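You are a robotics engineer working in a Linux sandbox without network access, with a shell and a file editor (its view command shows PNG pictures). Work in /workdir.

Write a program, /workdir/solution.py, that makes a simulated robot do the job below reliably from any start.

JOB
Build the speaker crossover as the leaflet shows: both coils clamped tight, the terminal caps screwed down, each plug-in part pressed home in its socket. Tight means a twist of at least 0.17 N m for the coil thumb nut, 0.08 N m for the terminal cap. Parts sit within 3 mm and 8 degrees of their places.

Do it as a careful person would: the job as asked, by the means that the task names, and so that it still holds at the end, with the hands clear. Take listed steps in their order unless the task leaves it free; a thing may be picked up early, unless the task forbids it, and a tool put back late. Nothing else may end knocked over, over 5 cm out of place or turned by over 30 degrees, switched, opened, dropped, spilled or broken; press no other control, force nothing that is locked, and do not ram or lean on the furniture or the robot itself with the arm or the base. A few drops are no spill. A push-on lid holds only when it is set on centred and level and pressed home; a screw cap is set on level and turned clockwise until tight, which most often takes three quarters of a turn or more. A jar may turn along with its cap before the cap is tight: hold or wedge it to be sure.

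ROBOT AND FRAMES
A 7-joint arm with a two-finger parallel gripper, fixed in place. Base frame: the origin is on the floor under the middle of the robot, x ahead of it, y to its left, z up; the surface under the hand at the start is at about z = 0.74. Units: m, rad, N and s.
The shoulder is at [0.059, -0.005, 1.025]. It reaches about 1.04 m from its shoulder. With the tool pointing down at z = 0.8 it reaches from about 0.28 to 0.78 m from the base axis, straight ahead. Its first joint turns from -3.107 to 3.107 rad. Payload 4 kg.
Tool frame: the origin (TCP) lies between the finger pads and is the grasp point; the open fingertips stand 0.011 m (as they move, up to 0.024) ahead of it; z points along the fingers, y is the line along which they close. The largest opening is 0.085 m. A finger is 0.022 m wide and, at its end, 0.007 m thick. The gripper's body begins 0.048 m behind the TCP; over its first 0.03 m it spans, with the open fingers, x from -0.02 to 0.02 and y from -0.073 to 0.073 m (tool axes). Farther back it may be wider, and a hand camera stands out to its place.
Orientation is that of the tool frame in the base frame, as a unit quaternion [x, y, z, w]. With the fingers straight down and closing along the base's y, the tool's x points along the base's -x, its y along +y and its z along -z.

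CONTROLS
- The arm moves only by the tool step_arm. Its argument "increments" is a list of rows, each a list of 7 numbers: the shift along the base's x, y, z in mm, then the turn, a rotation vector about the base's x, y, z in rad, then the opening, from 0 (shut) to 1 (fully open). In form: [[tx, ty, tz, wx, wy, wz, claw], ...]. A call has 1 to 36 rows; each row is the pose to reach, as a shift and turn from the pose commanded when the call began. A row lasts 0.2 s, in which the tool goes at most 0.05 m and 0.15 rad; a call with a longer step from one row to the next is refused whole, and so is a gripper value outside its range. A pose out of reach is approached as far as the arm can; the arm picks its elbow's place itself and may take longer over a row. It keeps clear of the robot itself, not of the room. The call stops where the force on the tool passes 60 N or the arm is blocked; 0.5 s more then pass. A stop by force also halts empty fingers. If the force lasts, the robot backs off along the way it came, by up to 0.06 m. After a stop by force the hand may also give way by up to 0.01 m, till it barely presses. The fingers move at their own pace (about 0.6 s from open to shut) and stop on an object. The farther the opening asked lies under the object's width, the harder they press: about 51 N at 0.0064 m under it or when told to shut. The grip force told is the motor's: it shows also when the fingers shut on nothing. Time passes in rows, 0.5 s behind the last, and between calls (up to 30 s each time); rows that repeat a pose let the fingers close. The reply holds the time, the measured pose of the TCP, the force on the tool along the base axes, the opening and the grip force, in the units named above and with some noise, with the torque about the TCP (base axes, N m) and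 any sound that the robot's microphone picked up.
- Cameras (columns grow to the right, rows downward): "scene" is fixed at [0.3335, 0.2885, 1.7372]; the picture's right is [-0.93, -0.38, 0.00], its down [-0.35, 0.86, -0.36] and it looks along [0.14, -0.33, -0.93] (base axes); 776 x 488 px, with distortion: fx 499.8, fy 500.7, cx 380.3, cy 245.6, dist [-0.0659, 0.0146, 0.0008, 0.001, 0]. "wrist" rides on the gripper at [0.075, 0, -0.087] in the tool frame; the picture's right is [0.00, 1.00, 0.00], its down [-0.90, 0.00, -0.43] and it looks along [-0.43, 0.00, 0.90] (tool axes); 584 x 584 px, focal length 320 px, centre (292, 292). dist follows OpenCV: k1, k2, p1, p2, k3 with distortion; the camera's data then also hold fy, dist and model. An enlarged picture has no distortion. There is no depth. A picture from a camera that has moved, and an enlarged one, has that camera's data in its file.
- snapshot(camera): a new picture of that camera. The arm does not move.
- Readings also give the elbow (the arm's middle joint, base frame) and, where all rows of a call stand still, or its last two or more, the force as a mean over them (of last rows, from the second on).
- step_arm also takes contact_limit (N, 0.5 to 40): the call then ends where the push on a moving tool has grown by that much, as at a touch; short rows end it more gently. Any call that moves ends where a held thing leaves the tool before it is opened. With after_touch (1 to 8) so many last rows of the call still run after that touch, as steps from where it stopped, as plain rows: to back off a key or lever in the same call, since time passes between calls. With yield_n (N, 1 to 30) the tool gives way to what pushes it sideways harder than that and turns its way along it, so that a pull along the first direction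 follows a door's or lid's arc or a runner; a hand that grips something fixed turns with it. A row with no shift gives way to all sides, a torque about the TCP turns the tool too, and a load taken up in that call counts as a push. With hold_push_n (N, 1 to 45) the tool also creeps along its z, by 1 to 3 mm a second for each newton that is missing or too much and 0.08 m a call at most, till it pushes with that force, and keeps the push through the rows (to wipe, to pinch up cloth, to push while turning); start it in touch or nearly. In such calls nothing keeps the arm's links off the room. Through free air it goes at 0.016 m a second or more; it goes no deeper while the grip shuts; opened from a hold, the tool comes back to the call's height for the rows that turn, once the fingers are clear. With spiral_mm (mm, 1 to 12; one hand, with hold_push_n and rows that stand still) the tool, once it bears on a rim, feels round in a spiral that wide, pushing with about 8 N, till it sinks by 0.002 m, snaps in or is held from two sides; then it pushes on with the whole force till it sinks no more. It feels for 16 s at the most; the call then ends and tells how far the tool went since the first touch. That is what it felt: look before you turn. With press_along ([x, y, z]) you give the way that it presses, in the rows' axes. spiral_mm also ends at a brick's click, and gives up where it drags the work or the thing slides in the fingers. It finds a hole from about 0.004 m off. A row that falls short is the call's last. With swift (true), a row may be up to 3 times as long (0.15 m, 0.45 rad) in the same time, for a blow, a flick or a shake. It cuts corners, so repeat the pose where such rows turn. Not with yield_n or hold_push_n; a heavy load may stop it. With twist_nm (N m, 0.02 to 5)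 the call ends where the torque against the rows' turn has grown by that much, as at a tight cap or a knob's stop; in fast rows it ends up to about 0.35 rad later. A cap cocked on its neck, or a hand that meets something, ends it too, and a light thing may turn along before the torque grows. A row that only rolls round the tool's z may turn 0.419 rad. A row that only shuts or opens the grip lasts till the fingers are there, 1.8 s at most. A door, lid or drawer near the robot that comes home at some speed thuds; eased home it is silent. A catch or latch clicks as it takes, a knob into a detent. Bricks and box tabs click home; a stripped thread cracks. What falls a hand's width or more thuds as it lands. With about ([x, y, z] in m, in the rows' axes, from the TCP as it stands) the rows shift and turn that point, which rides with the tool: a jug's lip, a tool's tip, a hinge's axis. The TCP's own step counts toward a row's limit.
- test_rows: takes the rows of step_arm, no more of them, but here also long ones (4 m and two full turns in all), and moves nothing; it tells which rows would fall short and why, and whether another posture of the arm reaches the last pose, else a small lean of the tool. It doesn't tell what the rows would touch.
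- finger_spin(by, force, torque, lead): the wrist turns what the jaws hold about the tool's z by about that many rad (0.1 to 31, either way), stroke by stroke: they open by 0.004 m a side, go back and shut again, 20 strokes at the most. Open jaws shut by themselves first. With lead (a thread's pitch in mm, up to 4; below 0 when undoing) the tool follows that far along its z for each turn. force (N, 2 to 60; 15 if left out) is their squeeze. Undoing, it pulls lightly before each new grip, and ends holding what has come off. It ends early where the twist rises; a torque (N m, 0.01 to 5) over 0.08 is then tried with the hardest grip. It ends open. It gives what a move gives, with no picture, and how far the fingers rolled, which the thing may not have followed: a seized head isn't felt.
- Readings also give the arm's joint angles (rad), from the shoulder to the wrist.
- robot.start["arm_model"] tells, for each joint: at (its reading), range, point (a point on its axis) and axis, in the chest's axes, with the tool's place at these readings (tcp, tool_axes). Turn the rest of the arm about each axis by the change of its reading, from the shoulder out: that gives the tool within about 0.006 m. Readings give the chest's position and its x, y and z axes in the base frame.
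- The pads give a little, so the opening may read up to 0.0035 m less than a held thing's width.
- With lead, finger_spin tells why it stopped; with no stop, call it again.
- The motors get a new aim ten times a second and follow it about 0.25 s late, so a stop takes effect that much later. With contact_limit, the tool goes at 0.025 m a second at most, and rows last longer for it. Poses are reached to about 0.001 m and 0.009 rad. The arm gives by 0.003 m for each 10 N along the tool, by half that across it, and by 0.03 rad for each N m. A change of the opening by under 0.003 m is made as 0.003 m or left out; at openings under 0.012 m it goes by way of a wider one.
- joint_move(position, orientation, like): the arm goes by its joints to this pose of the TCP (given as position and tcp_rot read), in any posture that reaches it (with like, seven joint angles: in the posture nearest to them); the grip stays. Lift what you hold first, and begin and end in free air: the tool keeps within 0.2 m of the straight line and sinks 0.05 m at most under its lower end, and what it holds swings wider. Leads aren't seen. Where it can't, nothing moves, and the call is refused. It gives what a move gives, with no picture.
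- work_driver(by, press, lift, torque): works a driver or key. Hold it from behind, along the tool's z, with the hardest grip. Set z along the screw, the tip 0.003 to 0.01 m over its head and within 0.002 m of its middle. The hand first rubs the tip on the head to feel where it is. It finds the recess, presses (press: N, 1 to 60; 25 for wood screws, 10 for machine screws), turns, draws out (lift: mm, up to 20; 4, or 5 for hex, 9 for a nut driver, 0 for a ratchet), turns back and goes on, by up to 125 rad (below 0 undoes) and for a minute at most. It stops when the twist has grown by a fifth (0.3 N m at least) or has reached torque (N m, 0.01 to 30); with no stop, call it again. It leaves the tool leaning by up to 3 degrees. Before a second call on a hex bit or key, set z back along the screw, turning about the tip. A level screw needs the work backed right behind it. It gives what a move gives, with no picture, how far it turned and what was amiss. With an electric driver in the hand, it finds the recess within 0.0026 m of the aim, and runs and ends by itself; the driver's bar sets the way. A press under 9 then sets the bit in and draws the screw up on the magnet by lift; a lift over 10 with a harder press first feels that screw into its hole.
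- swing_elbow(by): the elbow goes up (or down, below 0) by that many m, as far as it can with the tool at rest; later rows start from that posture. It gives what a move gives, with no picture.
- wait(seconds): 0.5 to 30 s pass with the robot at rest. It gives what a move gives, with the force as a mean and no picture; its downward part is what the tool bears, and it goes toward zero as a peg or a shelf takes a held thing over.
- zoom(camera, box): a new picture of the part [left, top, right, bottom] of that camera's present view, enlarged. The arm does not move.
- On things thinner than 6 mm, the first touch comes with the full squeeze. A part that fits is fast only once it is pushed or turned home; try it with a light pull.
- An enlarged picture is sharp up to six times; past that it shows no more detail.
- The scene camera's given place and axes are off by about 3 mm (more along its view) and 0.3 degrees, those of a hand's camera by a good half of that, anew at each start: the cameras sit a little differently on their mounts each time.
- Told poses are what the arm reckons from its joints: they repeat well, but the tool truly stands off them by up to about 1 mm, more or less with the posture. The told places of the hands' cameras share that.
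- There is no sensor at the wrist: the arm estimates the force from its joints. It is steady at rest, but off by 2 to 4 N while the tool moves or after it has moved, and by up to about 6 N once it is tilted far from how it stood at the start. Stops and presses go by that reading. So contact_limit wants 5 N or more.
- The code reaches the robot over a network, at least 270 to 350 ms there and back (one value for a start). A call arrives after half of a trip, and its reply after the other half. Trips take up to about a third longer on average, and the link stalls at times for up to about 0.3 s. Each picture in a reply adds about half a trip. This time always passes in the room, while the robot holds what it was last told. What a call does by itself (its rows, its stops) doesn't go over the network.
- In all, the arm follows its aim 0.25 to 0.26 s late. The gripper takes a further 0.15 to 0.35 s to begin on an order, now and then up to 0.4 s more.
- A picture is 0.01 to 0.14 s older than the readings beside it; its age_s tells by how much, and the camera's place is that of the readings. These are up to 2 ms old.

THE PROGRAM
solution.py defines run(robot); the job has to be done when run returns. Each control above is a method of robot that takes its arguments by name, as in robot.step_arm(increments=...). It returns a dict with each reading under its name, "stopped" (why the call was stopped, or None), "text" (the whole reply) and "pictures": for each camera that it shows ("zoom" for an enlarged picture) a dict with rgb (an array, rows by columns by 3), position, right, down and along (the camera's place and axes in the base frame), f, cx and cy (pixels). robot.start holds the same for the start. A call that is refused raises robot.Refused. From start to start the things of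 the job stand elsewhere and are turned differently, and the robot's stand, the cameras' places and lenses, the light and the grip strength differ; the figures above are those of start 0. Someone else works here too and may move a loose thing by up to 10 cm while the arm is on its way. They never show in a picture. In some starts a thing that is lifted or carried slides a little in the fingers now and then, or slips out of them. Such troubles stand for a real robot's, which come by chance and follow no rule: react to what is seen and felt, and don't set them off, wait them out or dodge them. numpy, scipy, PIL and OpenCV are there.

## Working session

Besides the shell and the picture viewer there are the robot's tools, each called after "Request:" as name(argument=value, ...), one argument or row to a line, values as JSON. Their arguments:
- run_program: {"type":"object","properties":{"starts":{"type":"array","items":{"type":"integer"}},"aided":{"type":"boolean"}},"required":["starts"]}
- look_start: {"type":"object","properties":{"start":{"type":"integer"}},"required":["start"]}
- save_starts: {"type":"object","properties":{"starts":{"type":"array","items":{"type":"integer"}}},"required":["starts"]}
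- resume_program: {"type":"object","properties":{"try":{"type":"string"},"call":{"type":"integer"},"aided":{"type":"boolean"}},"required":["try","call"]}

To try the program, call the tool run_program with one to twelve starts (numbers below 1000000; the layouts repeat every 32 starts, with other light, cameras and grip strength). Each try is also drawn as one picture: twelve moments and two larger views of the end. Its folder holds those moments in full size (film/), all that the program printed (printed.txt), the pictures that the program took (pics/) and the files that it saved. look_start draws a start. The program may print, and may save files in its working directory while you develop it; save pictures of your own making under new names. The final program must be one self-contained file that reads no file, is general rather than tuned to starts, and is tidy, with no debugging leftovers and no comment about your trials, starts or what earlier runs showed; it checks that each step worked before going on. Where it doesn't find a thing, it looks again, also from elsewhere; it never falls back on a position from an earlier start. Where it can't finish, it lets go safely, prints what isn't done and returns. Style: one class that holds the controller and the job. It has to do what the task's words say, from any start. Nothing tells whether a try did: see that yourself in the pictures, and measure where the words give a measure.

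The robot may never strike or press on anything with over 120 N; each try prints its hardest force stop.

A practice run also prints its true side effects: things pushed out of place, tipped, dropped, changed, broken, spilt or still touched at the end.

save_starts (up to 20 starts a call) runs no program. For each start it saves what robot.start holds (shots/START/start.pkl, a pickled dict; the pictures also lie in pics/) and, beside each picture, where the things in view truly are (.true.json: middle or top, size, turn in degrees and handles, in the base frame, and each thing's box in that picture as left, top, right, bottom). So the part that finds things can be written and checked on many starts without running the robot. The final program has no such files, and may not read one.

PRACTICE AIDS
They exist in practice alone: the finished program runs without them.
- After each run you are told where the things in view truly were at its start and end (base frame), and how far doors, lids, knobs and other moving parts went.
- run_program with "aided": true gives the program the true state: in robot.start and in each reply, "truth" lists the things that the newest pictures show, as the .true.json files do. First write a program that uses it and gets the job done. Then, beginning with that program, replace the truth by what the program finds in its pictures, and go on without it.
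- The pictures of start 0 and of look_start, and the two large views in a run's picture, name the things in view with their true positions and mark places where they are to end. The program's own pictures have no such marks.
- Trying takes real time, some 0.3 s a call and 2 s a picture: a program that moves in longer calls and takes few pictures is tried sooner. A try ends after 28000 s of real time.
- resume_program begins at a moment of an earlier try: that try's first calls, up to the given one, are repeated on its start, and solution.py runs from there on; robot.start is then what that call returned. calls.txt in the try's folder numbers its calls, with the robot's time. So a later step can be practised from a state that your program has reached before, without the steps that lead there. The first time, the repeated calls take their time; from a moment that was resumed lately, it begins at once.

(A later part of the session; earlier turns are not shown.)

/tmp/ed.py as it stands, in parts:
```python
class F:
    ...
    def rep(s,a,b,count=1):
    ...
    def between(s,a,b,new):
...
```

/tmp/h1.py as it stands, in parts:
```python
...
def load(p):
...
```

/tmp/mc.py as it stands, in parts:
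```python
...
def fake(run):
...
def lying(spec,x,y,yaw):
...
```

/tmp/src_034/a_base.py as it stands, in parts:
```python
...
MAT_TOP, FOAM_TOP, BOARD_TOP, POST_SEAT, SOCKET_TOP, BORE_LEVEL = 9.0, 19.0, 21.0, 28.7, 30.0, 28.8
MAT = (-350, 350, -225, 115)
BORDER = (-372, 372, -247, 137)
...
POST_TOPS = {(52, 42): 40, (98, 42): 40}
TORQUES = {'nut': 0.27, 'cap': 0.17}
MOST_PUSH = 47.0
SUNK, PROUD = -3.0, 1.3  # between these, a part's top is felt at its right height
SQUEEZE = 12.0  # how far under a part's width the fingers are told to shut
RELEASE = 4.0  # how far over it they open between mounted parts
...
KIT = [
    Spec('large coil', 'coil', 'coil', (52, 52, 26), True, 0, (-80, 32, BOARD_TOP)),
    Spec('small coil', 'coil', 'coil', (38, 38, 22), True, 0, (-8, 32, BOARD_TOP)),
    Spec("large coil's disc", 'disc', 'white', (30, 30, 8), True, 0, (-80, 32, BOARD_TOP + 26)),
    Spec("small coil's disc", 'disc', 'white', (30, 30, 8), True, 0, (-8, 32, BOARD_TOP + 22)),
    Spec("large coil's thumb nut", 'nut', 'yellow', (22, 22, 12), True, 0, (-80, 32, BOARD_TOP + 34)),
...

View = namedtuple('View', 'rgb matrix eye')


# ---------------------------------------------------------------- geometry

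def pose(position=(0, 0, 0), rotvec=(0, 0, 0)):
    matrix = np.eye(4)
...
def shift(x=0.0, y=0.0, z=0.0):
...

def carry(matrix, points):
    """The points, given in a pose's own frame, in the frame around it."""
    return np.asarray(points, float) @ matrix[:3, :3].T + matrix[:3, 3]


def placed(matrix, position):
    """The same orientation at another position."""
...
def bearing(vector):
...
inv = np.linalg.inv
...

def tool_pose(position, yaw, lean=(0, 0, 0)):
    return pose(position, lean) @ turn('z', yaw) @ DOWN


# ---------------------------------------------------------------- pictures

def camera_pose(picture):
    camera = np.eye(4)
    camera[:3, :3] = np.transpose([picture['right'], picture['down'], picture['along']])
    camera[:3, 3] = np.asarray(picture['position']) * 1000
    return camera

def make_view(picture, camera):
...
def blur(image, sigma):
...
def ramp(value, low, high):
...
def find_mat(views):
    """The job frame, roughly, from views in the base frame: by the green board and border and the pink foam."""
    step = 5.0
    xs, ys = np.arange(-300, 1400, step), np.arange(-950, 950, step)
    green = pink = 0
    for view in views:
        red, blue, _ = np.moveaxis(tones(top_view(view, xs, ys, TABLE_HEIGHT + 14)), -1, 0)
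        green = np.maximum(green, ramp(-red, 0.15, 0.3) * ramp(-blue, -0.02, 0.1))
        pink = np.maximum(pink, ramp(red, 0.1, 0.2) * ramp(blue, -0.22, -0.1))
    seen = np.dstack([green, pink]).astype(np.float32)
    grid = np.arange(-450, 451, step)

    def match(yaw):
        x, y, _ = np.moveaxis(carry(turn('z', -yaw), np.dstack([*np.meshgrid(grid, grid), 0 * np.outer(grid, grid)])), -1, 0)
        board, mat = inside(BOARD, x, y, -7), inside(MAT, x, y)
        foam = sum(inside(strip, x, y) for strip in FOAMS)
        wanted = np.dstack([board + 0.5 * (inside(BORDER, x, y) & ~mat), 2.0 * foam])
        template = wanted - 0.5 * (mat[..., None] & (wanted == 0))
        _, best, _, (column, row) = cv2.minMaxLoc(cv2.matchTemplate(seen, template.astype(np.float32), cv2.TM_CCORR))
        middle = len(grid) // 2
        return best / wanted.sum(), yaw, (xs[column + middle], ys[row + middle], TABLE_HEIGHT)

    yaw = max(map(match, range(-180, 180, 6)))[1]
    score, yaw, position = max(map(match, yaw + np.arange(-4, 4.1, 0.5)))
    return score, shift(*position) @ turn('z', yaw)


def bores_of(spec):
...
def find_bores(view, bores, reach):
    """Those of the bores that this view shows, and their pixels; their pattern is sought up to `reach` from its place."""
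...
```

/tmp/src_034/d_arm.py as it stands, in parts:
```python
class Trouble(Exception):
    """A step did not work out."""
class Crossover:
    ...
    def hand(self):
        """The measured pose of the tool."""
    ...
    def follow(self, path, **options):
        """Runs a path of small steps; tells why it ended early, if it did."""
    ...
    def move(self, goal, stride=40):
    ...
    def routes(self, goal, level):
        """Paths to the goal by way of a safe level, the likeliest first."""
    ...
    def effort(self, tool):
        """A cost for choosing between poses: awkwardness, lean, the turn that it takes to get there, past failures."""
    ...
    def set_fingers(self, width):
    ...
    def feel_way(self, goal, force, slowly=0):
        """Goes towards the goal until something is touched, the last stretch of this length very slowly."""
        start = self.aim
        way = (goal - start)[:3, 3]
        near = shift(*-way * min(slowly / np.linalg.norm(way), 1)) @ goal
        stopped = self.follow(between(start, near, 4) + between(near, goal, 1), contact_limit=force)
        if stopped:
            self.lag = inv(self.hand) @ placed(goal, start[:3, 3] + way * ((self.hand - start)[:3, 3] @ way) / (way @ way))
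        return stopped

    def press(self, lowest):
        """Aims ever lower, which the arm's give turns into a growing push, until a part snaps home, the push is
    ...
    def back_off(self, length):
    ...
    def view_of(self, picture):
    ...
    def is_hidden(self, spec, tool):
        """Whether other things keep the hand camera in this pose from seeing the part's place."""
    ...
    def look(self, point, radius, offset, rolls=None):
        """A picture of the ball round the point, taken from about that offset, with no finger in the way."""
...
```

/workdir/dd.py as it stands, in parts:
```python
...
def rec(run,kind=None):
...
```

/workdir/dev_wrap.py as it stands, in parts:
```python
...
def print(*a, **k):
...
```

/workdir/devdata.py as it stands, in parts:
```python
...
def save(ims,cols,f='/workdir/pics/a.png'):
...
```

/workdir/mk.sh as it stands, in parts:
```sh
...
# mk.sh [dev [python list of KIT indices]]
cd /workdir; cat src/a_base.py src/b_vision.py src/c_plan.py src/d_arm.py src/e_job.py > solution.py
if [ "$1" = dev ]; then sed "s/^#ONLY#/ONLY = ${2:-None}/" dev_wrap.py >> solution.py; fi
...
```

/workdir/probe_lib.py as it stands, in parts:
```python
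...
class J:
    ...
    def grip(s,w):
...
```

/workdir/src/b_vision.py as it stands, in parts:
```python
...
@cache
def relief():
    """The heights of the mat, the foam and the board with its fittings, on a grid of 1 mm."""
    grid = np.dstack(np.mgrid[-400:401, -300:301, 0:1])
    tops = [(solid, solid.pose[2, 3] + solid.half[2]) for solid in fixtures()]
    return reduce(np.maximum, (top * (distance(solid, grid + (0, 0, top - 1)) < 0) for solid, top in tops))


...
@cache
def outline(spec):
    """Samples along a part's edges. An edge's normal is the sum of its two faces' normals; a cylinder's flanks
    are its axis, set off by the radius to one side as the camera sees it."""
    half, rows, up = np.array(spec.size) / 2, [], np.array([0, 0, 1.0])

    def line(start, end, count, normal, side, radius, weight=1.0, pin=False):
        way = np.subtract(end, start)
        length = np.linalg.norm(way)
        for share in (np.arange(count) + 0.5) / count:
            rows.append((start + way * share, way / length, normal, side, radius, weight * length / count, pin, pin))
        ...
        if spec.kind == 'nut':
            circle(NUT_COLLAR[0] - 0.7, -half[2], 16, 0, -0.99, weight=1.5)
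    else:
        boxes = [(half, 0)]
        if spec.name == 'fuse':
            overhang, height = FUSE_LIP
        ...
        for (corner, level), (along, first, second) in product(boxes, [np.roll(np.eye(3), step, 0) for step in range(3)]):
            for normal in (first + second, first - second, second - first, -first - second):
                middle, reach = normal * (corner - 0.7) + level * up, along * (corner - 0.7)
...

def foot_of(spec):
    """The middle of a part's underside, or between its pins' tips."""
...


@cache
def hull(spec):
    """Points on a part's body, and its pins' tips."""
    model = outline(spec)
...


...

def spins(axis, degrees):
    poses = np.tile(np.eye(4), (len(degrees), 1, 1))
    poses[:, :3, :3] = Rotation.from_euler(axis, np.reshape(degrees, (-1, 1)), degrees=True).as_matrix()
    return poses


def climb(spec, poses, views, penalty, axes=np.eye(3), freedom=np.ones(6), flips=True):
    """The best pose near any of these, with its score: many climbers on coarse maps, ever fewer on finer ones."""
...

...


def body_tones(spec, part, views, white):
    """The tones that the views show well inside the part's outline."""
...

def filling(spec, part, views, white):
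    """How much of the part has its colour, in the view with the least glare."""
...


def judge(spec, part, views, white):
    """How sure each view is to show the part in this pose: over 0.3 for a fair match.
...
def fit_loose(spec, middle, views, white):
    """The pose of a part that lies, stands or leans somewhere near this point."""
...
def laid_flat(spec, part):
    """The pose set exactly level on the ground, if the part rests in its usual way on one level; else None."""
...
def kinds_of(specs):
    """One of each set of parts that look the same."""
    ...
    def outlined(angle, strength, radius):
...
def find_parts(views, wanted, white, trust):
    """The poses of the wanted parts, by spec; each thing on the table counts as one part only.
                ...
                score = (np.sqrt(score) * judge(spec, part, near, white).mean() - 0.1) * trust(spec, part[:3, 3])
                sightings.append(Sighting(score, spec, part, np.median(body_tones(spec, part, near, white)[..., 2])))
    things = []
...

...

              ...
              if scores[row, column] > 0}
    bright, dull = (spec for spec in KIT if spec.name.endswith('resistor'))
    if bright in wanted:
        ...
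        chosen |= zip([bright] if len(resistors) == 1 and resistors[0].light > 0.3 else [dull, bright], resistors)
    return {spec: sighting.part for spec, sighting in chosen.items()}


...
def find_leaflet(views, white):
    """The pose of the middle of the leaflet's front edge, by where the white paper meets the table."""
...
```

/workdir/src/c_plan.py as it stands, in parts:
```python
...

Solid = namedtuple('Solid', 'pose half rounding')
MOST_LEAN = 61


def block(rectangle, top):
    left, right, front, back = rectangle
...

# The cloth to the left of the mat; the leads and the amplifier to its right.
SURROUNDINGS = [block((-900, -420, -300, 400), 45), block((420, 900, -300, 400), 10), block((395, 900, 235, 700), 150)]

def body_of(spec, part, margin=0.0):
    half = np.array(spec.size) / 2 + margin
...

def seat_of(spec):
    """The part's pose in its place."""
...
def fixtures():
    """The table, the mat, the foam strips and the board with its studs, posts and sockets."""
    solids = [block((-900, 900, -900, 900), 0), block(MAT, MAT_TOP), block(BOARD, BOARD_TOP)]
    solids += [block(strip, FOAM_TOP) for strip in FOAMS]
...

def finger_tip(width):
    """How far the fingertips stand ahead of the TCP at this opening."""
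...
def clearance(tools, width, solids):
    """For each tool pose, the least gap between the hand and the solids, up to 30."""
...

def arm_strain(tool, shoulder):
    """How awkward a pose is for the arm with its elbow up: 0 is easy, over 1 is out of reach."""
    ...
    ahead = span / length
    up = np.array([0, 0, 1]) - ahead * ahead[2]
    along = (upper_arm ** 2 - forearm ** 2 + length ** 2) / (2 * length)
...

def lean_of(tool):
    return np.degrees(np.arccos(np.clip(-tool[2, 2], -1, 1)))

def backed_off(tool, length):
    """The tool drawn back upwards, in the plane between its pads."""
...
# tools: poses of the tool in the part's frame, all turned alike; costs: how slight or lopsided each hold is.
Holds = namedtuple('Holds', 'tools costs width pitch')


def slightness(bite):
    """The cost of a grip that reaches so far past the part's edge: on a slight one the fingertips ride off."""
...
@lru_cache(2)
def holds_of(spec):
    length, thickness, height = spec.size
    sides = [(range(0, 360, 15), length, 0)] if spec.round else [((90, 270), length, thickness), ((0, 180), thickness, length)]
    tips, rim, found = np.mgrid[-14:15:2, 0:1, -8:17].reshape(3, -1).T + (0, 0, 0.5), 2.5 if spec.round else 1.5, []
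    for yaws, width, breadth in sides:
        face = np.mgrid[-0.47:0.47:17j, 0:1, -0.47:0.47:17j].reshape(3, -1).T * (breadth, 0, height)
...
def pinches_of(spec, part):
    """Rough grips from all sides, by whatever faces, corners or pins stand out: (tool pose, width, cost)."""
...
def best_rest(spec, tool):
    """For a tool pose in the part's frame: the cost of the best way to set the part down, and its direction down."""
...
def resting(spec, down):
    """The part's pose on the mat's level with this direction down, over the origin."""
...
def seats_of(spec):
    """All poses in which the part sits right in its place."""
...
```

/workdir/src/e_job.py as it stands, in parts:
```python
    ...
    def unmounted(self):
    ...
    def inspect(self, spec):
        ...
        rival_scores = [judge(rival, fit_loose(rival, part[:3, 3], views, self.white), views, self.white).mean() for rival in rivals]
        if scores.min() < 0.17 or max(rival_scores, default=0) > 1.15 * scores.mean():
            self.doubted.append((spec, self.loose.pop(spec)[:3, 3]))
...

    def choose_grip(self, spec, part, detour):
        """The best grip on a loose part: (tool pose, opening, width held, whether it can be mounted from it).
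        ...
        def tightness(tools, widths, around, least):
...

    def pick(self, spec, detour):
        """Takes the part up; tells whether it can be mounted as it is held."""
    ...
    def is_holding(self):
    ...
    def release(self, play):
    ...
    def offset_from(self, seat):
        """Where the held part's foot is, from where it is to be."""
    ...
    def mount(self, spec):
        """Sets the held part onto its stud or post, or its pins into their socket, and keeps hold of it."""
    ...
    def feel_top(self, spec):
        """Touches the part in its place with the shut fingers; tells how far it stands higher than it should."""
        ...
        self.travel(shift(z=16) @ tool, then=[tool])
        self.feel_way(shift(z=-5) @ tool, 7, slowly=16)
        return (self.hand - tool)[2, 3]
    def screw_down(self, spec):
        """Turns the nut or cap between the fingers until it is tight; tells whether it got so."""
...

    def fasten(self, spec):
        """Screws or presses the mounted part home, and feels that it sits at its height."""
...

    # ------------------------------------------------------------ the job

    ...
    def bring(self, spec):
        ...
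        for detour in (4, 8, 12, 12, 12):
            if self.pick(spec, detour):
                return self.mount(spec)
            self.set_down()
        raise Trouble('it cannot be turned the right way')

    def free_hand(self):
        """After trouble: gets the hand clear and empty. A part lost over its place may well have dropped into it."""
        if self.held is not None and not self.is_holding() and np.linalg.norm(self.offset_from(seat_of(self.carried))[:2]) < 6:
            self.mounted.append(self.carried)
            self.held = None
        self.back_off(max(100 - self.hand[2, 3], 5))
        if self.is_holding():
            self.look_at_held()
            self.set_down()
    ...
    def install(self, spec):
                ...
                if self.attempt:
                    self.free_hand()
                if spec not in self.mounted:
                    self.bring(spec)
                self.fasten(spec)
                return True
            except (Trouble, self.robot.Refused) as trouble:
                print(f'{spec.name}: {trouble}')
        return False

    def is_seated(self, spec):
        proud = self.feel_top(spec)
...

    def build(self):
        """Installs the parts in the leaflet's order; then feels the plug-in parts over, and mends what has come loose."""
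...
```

```bash
cd /workdir && export OMP_NUM_THREADS=1; cat > /tmp/e.py <<'E'
import sys;sys.path.insert(0,'/tmp')
from ed import F
with F('src/a_base.py') as f:
    f.rep("SUNK, PROUD = -3.0, 1.3","SUNK, PROUD = -4.5, 1.3")
    f.rep("View = namedtuple","WHITE_RESISTOR, GREY_RESISTOR = (spec for spec in KIT if spec.name.endswith('resistor'))\nWHITENESS = 0.12  # the brightness that parts the two\n\nView = namedtuple")
with F('src/b_vision.py') as f:
    f.rep('''def filling(''','''def brightness(spec, part, views, white):
    return np.median(body_tones(spec, part, views, white)[..., 2])


def filling(''')
    f.rep("np.median(body_tones(spec, part, near, white)[..., 2])))","brightness(spec, part, near, white)))")
    f.between("    bright, dull = (spec","    return {spec: sighting.part",'''    if WHITE_RESISTOR in wanted:
        shades = [GREY_RESISTOR, WHITE_RESISTOR]
        resistors = sorted((chosen.pop(spec) for spec in shades if spec in chosen), key=lambda one: one.light)
        chosen.update(zip(shades[1:] if len(resistors) == 1 and resistors[0].light > WHITENESS else shades, resistors))
''')
with F('src/d_arm.py') as f:
    f.rep('''        way = (goal - start)[:3, 3]
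        near = shift(*-way * min(slowly / np.linalg.norm(way), 1)) @ goal
''','''        length = np.linalg.norm((goal - start)[:3, 3])
        way = (goal - start)[:3, 3] / max(length, 1e-9)
        near = shift(*-way * min(slowly, length)) @ goal
''')
    f.rep("@ way) / (way @ way))","@ way))")
with F('src/e_job.py') as f:
    f.rep("        if scores.min() < 0.17 or max(rival_scores, default=0) > 1.15 * scores.mean():",
          "        too_dull = spec == WHITE_RESISTOR and brightness(spec, part, views, self.white) < WHITENESS\n        if too_dull or scores.min() < 0.17 or max(rival_scores, default=0) > 1.15 * scores.mean():")
    f.rep("self.feel_way(shift(z=-5) @ tool, 7, slowly=16)","self.feel_way(shift(z=SUNK - 2) @ tool, 7, slowly=17.5)")
    f.between("    def fasten(self, spec):","    # ------------------------------------------------------------ the job",'''    def press_top(self, proud):
        """Presses a plug-in part home with the shut fingers, which stand on it."""
        lowest = self.hand[2, 3] - proud - 3
        self.snapped = self.snapped and proud < PROUD
        self.follow(between(self.aim, shift(z=-9) @ self.aim, 1))
        self.press(lowest)

    def screw_again(self, spec, proud):
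        """Takes a new hold of the nut or cap that the fingers stand on and tightens it; tells whether it got tight."""
        self.back_off(25)
        self.width = spec.size[0] + 10.0
        height = spec.size[2] + proud - 7.5 + finger_tip(spec.size[0])
        tool = placed(self.aim, np.add(spec.place, (0, 0, height)))
        self.move(shift(z=20) @ tool, stride=8)
        self.feel_way(tool, 10)
        return self.screw_down(spec)

    def fasten(self, spec):
        """Screws or presses the mounted part home, and feels that it sits at its height."""
        fast = spec.kind in ('coil', 'disc')
        if self.held is not None:
            if spec.kind in TORQUES:
                fast = self.screw_down(spec)
            else:
                self.release(RELEASE)
            self.back_off(45)
        for tries_left in (3, 2, 1, 0):
            proud = self.feel_top(spec)
            if fast and SUNK < proud < PROUD:
                self.back_off(20)
                return
            if tries_left and spec.pitch and SUNK < proud < 6.5:
                self.press_top(proud)
                fast = True
            elif tries_left and spec.kind in TORQUES and SUNK < proud < 12:
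                fast = self.screw_again(spec, proud)
            self.back_off(25)
        if proud < SUNK:
            self.mounted.remove(spec)
            raise Trouble('it is not in its place')
        if spec.kind not in TORQUES:
            self.mounted.remove(spec)
            self.loose[spec] = shift(z=proud) @ seat_of(spec)
        raise Trouble('it is not home')

''')
    f.rep('''            if self.pick(spec, detour):
                return self.mount(spec)
''','''            if self.pick(spec, detour):
                self.mount(spec)
                return
''')
    f.between("    def free_hand(self):","        self.back_off(max(100",'''    def free_hand(self):
        """After trouble: gets the hand clear and empty. A part lost over its place may well have dropped into it."""
        if self.held is not None and not self.is_holding() and self.carried not in self.mounted:
            if np.linalg.norm(self.offset_from(seat_of(self.carried))[:2]) < 6:
                self.mounted.append(self.carried)
        if self.held is not None and self.carried in self.mounted:
            self.release(RELEASE)
''')
    f.rep("    def build(self):",'''    def withdraw(self):
        """Lets go of anything still held where it finds support, and raises the open hand."""
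        with suppress(Trouble):
            self.free_hand()
        if self.is_holding():
            self.feel_way(placed(self.aim, (*self.hand[:2, 3], 0)), 8)
            self.release(12)
        self.back_off(max(200 - self.hand[2, 3], 5))
        self.set_fingers(85)

    def build(self):''')
    f.rep('''            self.free_hand()
        except (Trouble, self.robot.Refused) as trouble:
            print(trouble)
        self.width = 85.0
        self.back_off(max(200 - self.hand[2, 3], 5))
''','''        except (Trouble, self.robot.Refused) as trouble:
            print(f'Stopped: {trouble}')
        with suppress(self.robot.Refused):
            self.withdraw()
''')
E
python /tmp/e.py; grep -h proud runs/03[34]*/log.txt | awk '{print int($3+100.5)-100}' | sort -n | uniq -c; ./mk.sh; awk 'length>120{print FILENAME":"FNR": "$0}' src/*.py
```

```text
      1 -5
      1 -4
      1 -2
    182 -1
    193 0
1621 solution.py
src/a_base.py:38:     'orange': [((0.38, -3, -3), (1.0, -0.28, 3), (0.06, 0.08, 1)), ((0.25, -0.4, 0.08), (0.6, -0.14, 3), (0.05, 0.04, 0.08))],
src/a_base.py:39:     'yellow': [((0.05, -3, -3), (0.42, -0.62, 3), (0.06, 0.1, 1)), ((-0.12, -3, 0.1), (0.25, -0.24, 3), (0.05, 0.06, 0.1)),
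src/a_base.py:46:     'coil': [((-0.02, -0.2, -3), (0.4, 0.08, -0.5), (0.05, 0.05, 0.3)), ((0.36, -3, -3), (3, -0.2, 3), (0.06, 0.08, 1))],
src/a_base.py:206:         x, y, _ = np.moveaxis(carry(turn('z', -yaw), np.dstack([*np.meshgrid(grid, grid), 0 * np.outer(grid, grid)])), -1, 0)
src/a_base.py:225:     """Those of the bores that this view shows, and their pixels; their pattern is sought up to `reach` from its place."""
src/a_base.py:234:         weight = np.maximum((around[row, column] + light[row, column]) / 2 - light[row - 7:row + 8, column - 7:column + 8], 0)
src/b_vision.py:60:             boxes = [(half - (overhang, overhang, height / 2), -height / 2), (np.append(half[:2], height / 2), half[2] - height / 2)]
src/b_vision.py:61:         for (corner, level), (along, first, second) in product(boxes, [np.roll(np.eye(3), step, 0) for step in range(3)]):
src/b_vision.py:102:     rgb = cv2.warpAffine(blur(view.rgb.astype(np.float32), 0.4 / zoom), warp[:2], (size, size), borderMode=cv2.BORDER_REPLICATE)
src/b_vision.py:152:         total += (weights * (rim * (edge + step) + 0.5 * inner * (edge - 0.15 * model.marks))).sum(1) / (weights * rim).sum(1) / 2
src/b_vision.py:366:     facing = [ramp(blur(edge @ np.float32([np.cos(2 * angle), np.sin(2 * angle)]), 0.8), 0, 0.15) for angle in angles[:8]]
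src/b_vision.py:385:         closed = np.mean([np.max([outlined(angle, strength, radius) for radius in np.arange(inner - 3, outer + 1, 2)], 0)
src/b_vision.py:460:         response = cv2.filter2D(cv2.warpAffine(paper, warp, paper.shape[::-1]), -1, template, borderType=cv2.BORDER_CONSTANT)
src/c_plan.py:11:     return Solid(shift((left + right) / 2, (front + back) / 2, top - 100), ((right - left) / 2, (back - front) / 2, 100), 0)
src/c_plan.py:145:     sides = [(range(0, 360, 15), length, 0)] if spec.round else [((90, 270), length, thickness), ((0, 180), thickness, length)]
src/c_plan.py:185:     around = [np.array([np.sin(angle), np.cos(angle), 0]) for angle in np.radians(np.arange(0, 360, 5 if spec.round else 180))]
src/d_arm.py:120:             up, over = (placed(pose(rotvec=(0, sway / 2, 0)) @ tool, tool[:3, 3]) for tool, sway in ((first, early), (last, late)))
src/d_arm.py:123:             before, after = (tool_pose(middle, lean_and_yaw(tool)[1], (0, sway, 0)) for tool, sway in ((start, early), (goal, late)))
src/e_job.py:29:             doubts = sum(other.size == spec.size and np.linalg.norm(point - place) < 15 for other, place in self.doubted)
src/e_job.py:40:         views = [self.view_of(self.look(middle, 0.6 * max(spec.size) + 18, sign * side + (0, -15, 165))) for sign in (1, -1)]
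src/e_job.py:43:         rivals = [rival for rival in kinds_of(self.unmounted()) if rival.size != spec.size and filling(rival, part, views, self.white) > 0.3]
src/e_job.py:44:         rival_scores = [judge(rival, fit_loose(rival, part[:3, 3], views, self.white), views, self.white).mean() for rival in rivals]
src/e_job.py:69:                     poor_sight = spec.pitch and 2 * self.is_hidden(spec, seat @ sample_hold) - spec.round * (holds.pitch + 30) / 15
src/e_job.py:87:                 totals = costs[hopeful] + extra + tightness(tools, (holds.width, holds.width + play), solids, -0.7 * (not direct) + direct)
src/e_job.py:93:                 if cost < best_cost and (cost := cost + tightness([tool], (width, width + 6), solids, -0.7)[0]) < best_cost:
src/e_job.py:131:         """Sees how the part sits in the fingers now, and gives the view. A tilt too slight to be sure of counts as none."""
src/e_job.py:163:                     again = tool_pose(part[:3, 3] + (0, 0, 14), bearing(part[:3, 2]), np.cross((0, 0, 0.96), part[:3, 2]))
src/e_job.py:382:         """Installs the parts in the leaflet's order; then feels the plug-in parts over, and mends what has come loose."""
```

```bash
cd /workdir && export OMP_NUM_THREADS=1; rm -rf /tmp/src_pre; cp -r src /tmp/src_pre; cat > /tmp/reg.py <<'E'
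import sys;sys.path.insert(0,'/tmp')
from mc import *
out=[];j=fake('034_start77')
for r in rec('034_start77','loose')[::2]:
    T=fit_loose(r['spec'],r['middle'],r['views'],r['white']);out+=[T,judge(r['spec'],T,r['views'],r['white'])]
    g=j.choose_grip(r['spec'],T,4);out+=[g[0],np.array(g[1:],float)]
for spec,a in ((KIT[8],(268,-110,256)),(KIT[13],(229,-21,285))):
    g=j.choose_grip(spec,lying(spec,*a),4);out+=[g[0],np.array(g[1:],float)]
r=rec('034_start77','survey')[0];out+=[find_leaflet(r['views'],r['white'])[1]]+list(find_parts(r['views'],KIT,r['white'],lambda s,q:q[1]<215).values())
out+=[np.array(x) for v in r['views'][5:7] for x in find_bores(v,np.vstack([bores_of(s) for s in KIT if s.pitch]),12)]
st=pickle.load(open('shots/3/start.pkl','rb'));out+=[find_mat([make_view(p,camera_pose(p)) for p in st['pictures'].values()])[1]]
j.reading['joint angles']=st['joint angles'];out+=[np.array(p) for p in j.routes(tool_pose((100,-100,60),40,(.3,.2,0)),105)]
out=np.concatenate([np.ravel(o) for o in out]);np.save(sys.argv[1],out);print(len(out),out.sum())
E
python /tmp/reg.py /tmp/r0.npy; cat > /tmp/e.py <<'E'
import sys,re;sys.path.insert(0,'/tmp')
from ed import F
def cut(f,a,b):
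    i=f.s.index(a);j=f.s.index(b,i);t=f.s[i:j];f.s=f.s[:i]+f.s[j:];return t
with F('src/c_plan.py') as f:
    f.rep("Solid = namedtuple('Solid', 'pose half rounding')\nMOST_LEAN = 61\n","MOST_LEAN = 61  # degrees from straight down\n")
    f.rep("    return Solid(shift((left + right) / 2, (front + back) / 2, top - 100), ((right - left) / 2, (back - front) / 2, 100), 0)",
          "    middle = shift((left + right) / 2, (front + back) / 2, top - 100)\n    return Solid(middle, ((right - left) / 2, (back - front) / 2, 100), 0)")
    sur=cut(f,"# The cloth to the left","def body_of")
    solids=cut(f,"def block(","def finger_tip")
    f.rep("MOST_LEAN = 61  # degrees from straight down\n\n\n","MOST_LEAN = 61  # degrees from straight down\n\n"+sur)
    lean=cut(f,"def lean_of(","def backed_off")
    f.between("    sides = [(range(0, 360, 15)","    for yaws, width",'''    sides = [((90, 270), length, thickness), ((0, 180), thickness, length)]
    if spec.round:
        sides = [(range(0, 360, 15), length, 0)]
    tips = np.mgrid[-14:15:2, 0:1, -8:17].reshape(3, -1).T + (0, 0, 0.5)
    rim, found = 2.5 if spec.round else 1.5, []
''')
    f.rep("def holds_of(spec):\n",'def holds_of(spec):\n    """The grips on two opposite sides of a part, rated by how much of those sides the pads cover."""\n')
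    f.between("    around = [np.array([np.sin(angle)","    up = np.array",'''    angles = np.radians(np.arange(0, 360, 5 if spec.round else 180))
    around = [np.array([np.sin(angle), np.cos(angle), 0]) for angle in angles]
''')
    f.rep("Holds = namedtuple('Holds', 'tools costs width pitch')\n","Holds = namedtuple('Holds', 'tools costs width pitch')\n# direct: whether the part can be mounted from this grip. Other grips serve to set it down in a better way.\nGrip = namedtuple('Grip', 'tool opening width direct')\n")
    f.rep("def arm_strain(",'''def tightness(tools, widths, solids, least):
    """For each tool pose, a cost for having little room at these openings; endless under the least gap."""
    gaps = np.min([clearance(tools, width, solids) for width in widths], 0)
    return np.where(gaps < least, np.inf, 0.5 * ramp(-gaps, -3.5, -1) + 3 * np.maximum(1 - gaps, 0))


def arm_strain(''')
with F('src/b_vision.py') as f:
    relief=cut(f,"@cache\ndef relief","@cache\ndef outline")
    foot=cut(f,"def foot_of","@cache\ndef hull")
    spins=cut(f,"def spins(","def climb")
    f.between("            boxes = [(half - (overhang","            for normal in",'''            boxes = [(half - (overhang, overhang, height / 2), -height / 2),
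                     (np.append(half[:2], height / 2), half[2] - height / 2)]
        axes = [np.roll(np.eye(3), step, 0) for step in range(3)]
        for (corner, level), (along, first, second) in product(boxes, axes):
''')
    f.rep("    rgb = cv2.warpAffine(blur(view.rgb.astype(np.float32), 0.4 / zoom), warp","    rgb = blur(view.rgb.astype(np.float32), 0.4 / zoom)\n    rgb = cv2.warpAffine(rgb, warp")
    f.rep("        total += (weights * (rim * (edge + step) + 0.5 * inner * (edge - 0.15 * model.marks))).sum(1)","        matches = rim * (edge + step) + 0.5 * inner * (edge - 0.15 * model.marks)\n        total += (weights * matches).sum(1)")
    f.rep("    facing = [ramp(blur(edge @ np.float32([np.cos(2 * angle), np.sin(2 * angle)]), 0.8), 0, 0.15) for angle in angles[:8]]\n    facing = [np.pad(cv2.dilate(strength, np","    facing = [blur(edge @ np.float32([np.cos(2 * angle), np.sin(2 * angle)]), 0.8) for angle in angles[:8]]\n    facing = [np.pad(cv2.dilate(ramp(strength, 0, 0.15), np")
    f.rep("        closed = np.mean([np.max([outlined(angle, strength, radius) for radius in np.arange(inner - 3, outer + 1, 2)], 0)","        sizes = np.arange(inner - 3, outer + 1, 2)\n        closed = np.mean([np.max([outlined(angle, strength, radius) for radius in sizes], 0)")
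    f.rep("        response = cv2.filter2D(cv2.warpAffine(paper, warp, paper.shape[::-1]), -1,","        turned = cv2.warpAffine(paper, warp, paper.shape[::-1])\n        response = cv2.filter2D(turned, -1,")
with F('src/a_base.py') as f:
    f.rep("def carry(",spins.replace("def spins(axis, degrees):\n",'def spins(axis, degrees):\n    """A stack of turns about one axis."""\n')+"def carry(")
    f.rep("def tool_pose(",lean+"def tool_pose(")
    f.rep("# ---------------------------------------------------------------- pictures\n\n",
      "# ---------------------------------------------------------------- the things on the table\n\n# A box by its half sizes, its upright edges rounded: a cylinder when the rounding is its radius.\nSolid = namedtuple('Solid', 'pose half rounding')\n\n\n"+solids.replace("def seat_of",foot+"def seat_of").replace("block((-900, 900, -900, 900), 0)","block(TABLE, 0)")+relief+
      "# ---------------------------------------------------------------- pictures\n\n# matrix: takes points to pixels. eye: the camera's place.\nView = namedtuple('View', 'rgb matrix eye')\n\n\n")
    f.rep("\nView = namedtuple('View', 'rgb matrix eye')\n\n\n# ---------------------------------------------------------------- geometry","\n\n# ---------------------------------------------------------------- geometry")
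    f.rep("MAT = (-350","TABLE = (-900, 900, -900, 900)  # left, right, front, back\nMAT = (-350")
    f.rep("(0.06, 0.08, 1)), ((0.25,","(0.06, 0.08, 1)),\n               ((0.25,")
    f.rep("(0.06, 0.1, 1)), ((-0.12,","(0.06, 0.1, 1)),\n               ((-0.12,")
    f.rep("(0.05, 0.05, 0.3)), ((0.36,","(0.05, 0.05, 0.3)),\n             ((0.36,")
    f.rep("    grid = np.arange(-450, 451, step)\n","    grid = np.arange(-450, 451, step)\n    points = np.dstack([*np.meshgrid(grid, grid), np.zeros((len(grid), len(grid)))])\n")
    f.rep("np.dstack([*np.meshgrid(grid, grid), 0 * np.outer(grid, grid)])","points")
    f.rep("Those of the bores that this view shows, and their pixels; their pattern is sought up to `reach` from its place.","The bores that this view shows, and their pixels; their pattern is sought up to `reach` from its place.")
    f.rep("        weight = np.maximum((around[row, column] + light[row, column]) / 2 - light[","        halfway = (around[row, column] + light[row, column]) / 2\n        weight = np.maximum(halfway - light[")
    f.rep("TORQUES = {'nut': 0.27, 'cap': 0.17}\nMOST_PUSH = 47.0\n","TORQUES = {'nut': 0.27, 'cap': 0.17}  # N m: what counts as tight, plus a margin for the reading's error\nMOST_PUSH = 47.0  # N\n")
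with F('src/d_arm.py') as f:
    f.rep("@ tool, tool[:3, 3]) for tool, sway","@ tool, tool[:3, 3])\n                        for tool, sway")
    f.rep("(0, sway, 0)) for tool, sway","(0, sway, 0))\n                             for tool, sway")
with F('src/e_job.py') as f:
    f.rep("sum(other.size == spec.size and np.linalg.norm(point - place) < 15 for other, place in self.doubted)","sum(np.linalg.norm(point - place) < 15 for other, place in self.doubted if other.size == spec.size)")
    f.between("        views = [self.view_of(self.look(middle, 0.6","        too_dull",'''        radius = 0.6 * max(spec.size) + 18
        views = [self.view_of(self.look(middle, radius, sign * side + (0, -15, 165))) for sign in (1, -1)]
        part = fit_loose(spec, middle, views, self.white)
        scores = judge(spec, part, views, self.white)
        rival_scores = [judge(rival, fit_loose(rival, part[:3, 3], views, self.white), views, self.white).mean()
                        for rival in kinds_of(self.unmounted())
                        if rival.size != spec.size and filling(rival, part, views, self.white) > 0.3]
''')
    f.between("    def choose_grip(","    def pick(",'''    def plans_for(self, spec, part, detour):
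        """The ways to handle a loose part, cheapest first: (cost, holds, the pose it ends in, whether that is its
        seat). `detour` is the cost of first setting it down in a better way."""
        flat, plans = laid_flat(spec, part) is not None, []
        for holds in holds_of(spec):
            hold = holds.tools[holds.costs.argmin()]
            tool = part @ hold
            if lean_of(tool) > MOST_LEAN or abs(tool[2, 1]) > 0.6:
                continue
            cost = self.effort(tool) + 2 * abs(tool[2, 1])
            rest_cost, down = best_rest(spec, hold)
            plans.append((cost + rest_cost + detour, holds, resting(spec, down), False))
            if flat and holds.width == spec.size[0] and holds.pitch in ((-30, -35, -40) if spec.pitch else (0,)):
                for seat in seats_of(spec)[::1 if spec.pitch else 3]:
                    poor_sight = 0
                    if spec.pitch:
                        poor_sight = 2 * self.is_hidden(spec, seat @ hold) - spec.round * (holds.pitch + 30) / 15
                    plans.append((cost + self.effort(seat @ hold) + poor_sight, holds, seat, True))
        return sorted(plans, key=lambda plan: plan[0])

    def choose_grip(self, spec, part, detour):
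        """The best grip on a loose part; a rough pinch where the fingers cannot get at its sides."""
        solids, best_cost, best = self.solids(without=spec), 50, None
        for cost, holds, end, direct in self.plans_for(spec, part, detour):
            if cost > best_cost:
                break
            width, around = holds.width, solids if direct else [block(TABLE, MAT_TOP - 4)]
            costs = cost + holds.costs + tightness(end @ holds.tools, (width, width + RELEASE), around, 1)
            if direct and spec.kind in TORQUES:
                costs = costs + np.hypot(*holds.tools[:, :2, 3].T) / 4
            hopeful = np.flatnonzero(costs < best_cost)
            for play, extra in ((14, 0), (6, 0.4)) if len(hopeful) else ():
                tools = part @ holds.tools[hopeful]
                totals = costs[hopeful] + extra + tightness(tools, (width, width + play), solids, 1 if direct else -0.7)
                if totals.min() < best_cost:
                    best_cost, best = totals.min(), Grip(tools[totals.argmin()], width + play, width, direct)
        if best_cost > detour + 4.5:
            for tool, width, cost in pinches_of(spec, part):
                cost += detour + 3 + self.effort(tool) + best_rest(spec, inv(part) @ tool)[0]
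                if cost < best_cost:
                    cost += tightness([tool], (width, width + 6), solids, -0.7)[0]
                if cost < best_cost:
                    best_cost, best = cost, Grip(tool, width + 6, width, False)
        if best is None:
            raise Trouble('the fingers cannot get at it')
        return best

''')
    f.rep("Sees how the part sits in the fingers now, and gives the view. A tilt too slight to be sure of counts as none.","Sees how the part sits in the fingers now, and gives the view. A tilt too slight to tell counts as none.")
    f.rep("                    again = tool_pose(part[:3, 3] + (0, 0, 14), bearing(part[:3, 2]), np.cross((0, 0, 0.96), part[:3, 2]))","                    lean = np.cross((0, 0, 0.96), part[:3, 2])\n                    again = tool_pose(part[:3, 3] + (0, 0, 14), bearing(part[:3, 2]), lean)")
    f.rep("Installs the parts in the leaflet's order; then feels the plug-in parts over, and mends what has come loose.","Installs the parts in the leaflet's order, then feels the plug-in parts over and mends what came loose.")
E
python /tmp/e.py && python /tmp/reg.py /tmp/r1.npy && python -c "
import numpy as np;print(np.abs(np.load('/tmp/r0.npy')-np.load('/tmp/r1.npy')).max())"; awk 'length>120{print FILENAME":"FNR": "$0}' src/*.py; ./mk.sh dev
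```

```text
8374 114937.3734565581
8374 114937.3734565581
0.0
1768 solution.py
```

```bash
cd /workdir && cat mk.sh && wc -l src/*.py solution.py && ls runs | tail -20
```

```text
#!/bin/bash
# mk.sh [dev [python list of KIT indices]]
cd /workdir; cat src/a_base.py src/b_vision.py src/c_plan.py src/d_arm.py src/e_job.py > solution.py
if [ "$1" = dev ]; then sed "s/^#ONLY#/ONLY = ${2:-None}/" dev_wrap.py >> solution.py; fi
python -m py_compile solution.py && wc -l solution.py
   339 src/a_base.py
   447 src/b_vision.py
   171 src/c_plan.py
   300 src/d_arm.py
   404 src/e_job.py
  1768 solution.py
  3429 total
033_start10
033_start11
033_start12
033_start13
033_start14
033_start18
033_start20
033_start21
033_start3
033_start8
034_start35
034_start43
034_start48
034_start72
034_start74
034_start77
034_start78
034_start82
034_start84
034_start85
```

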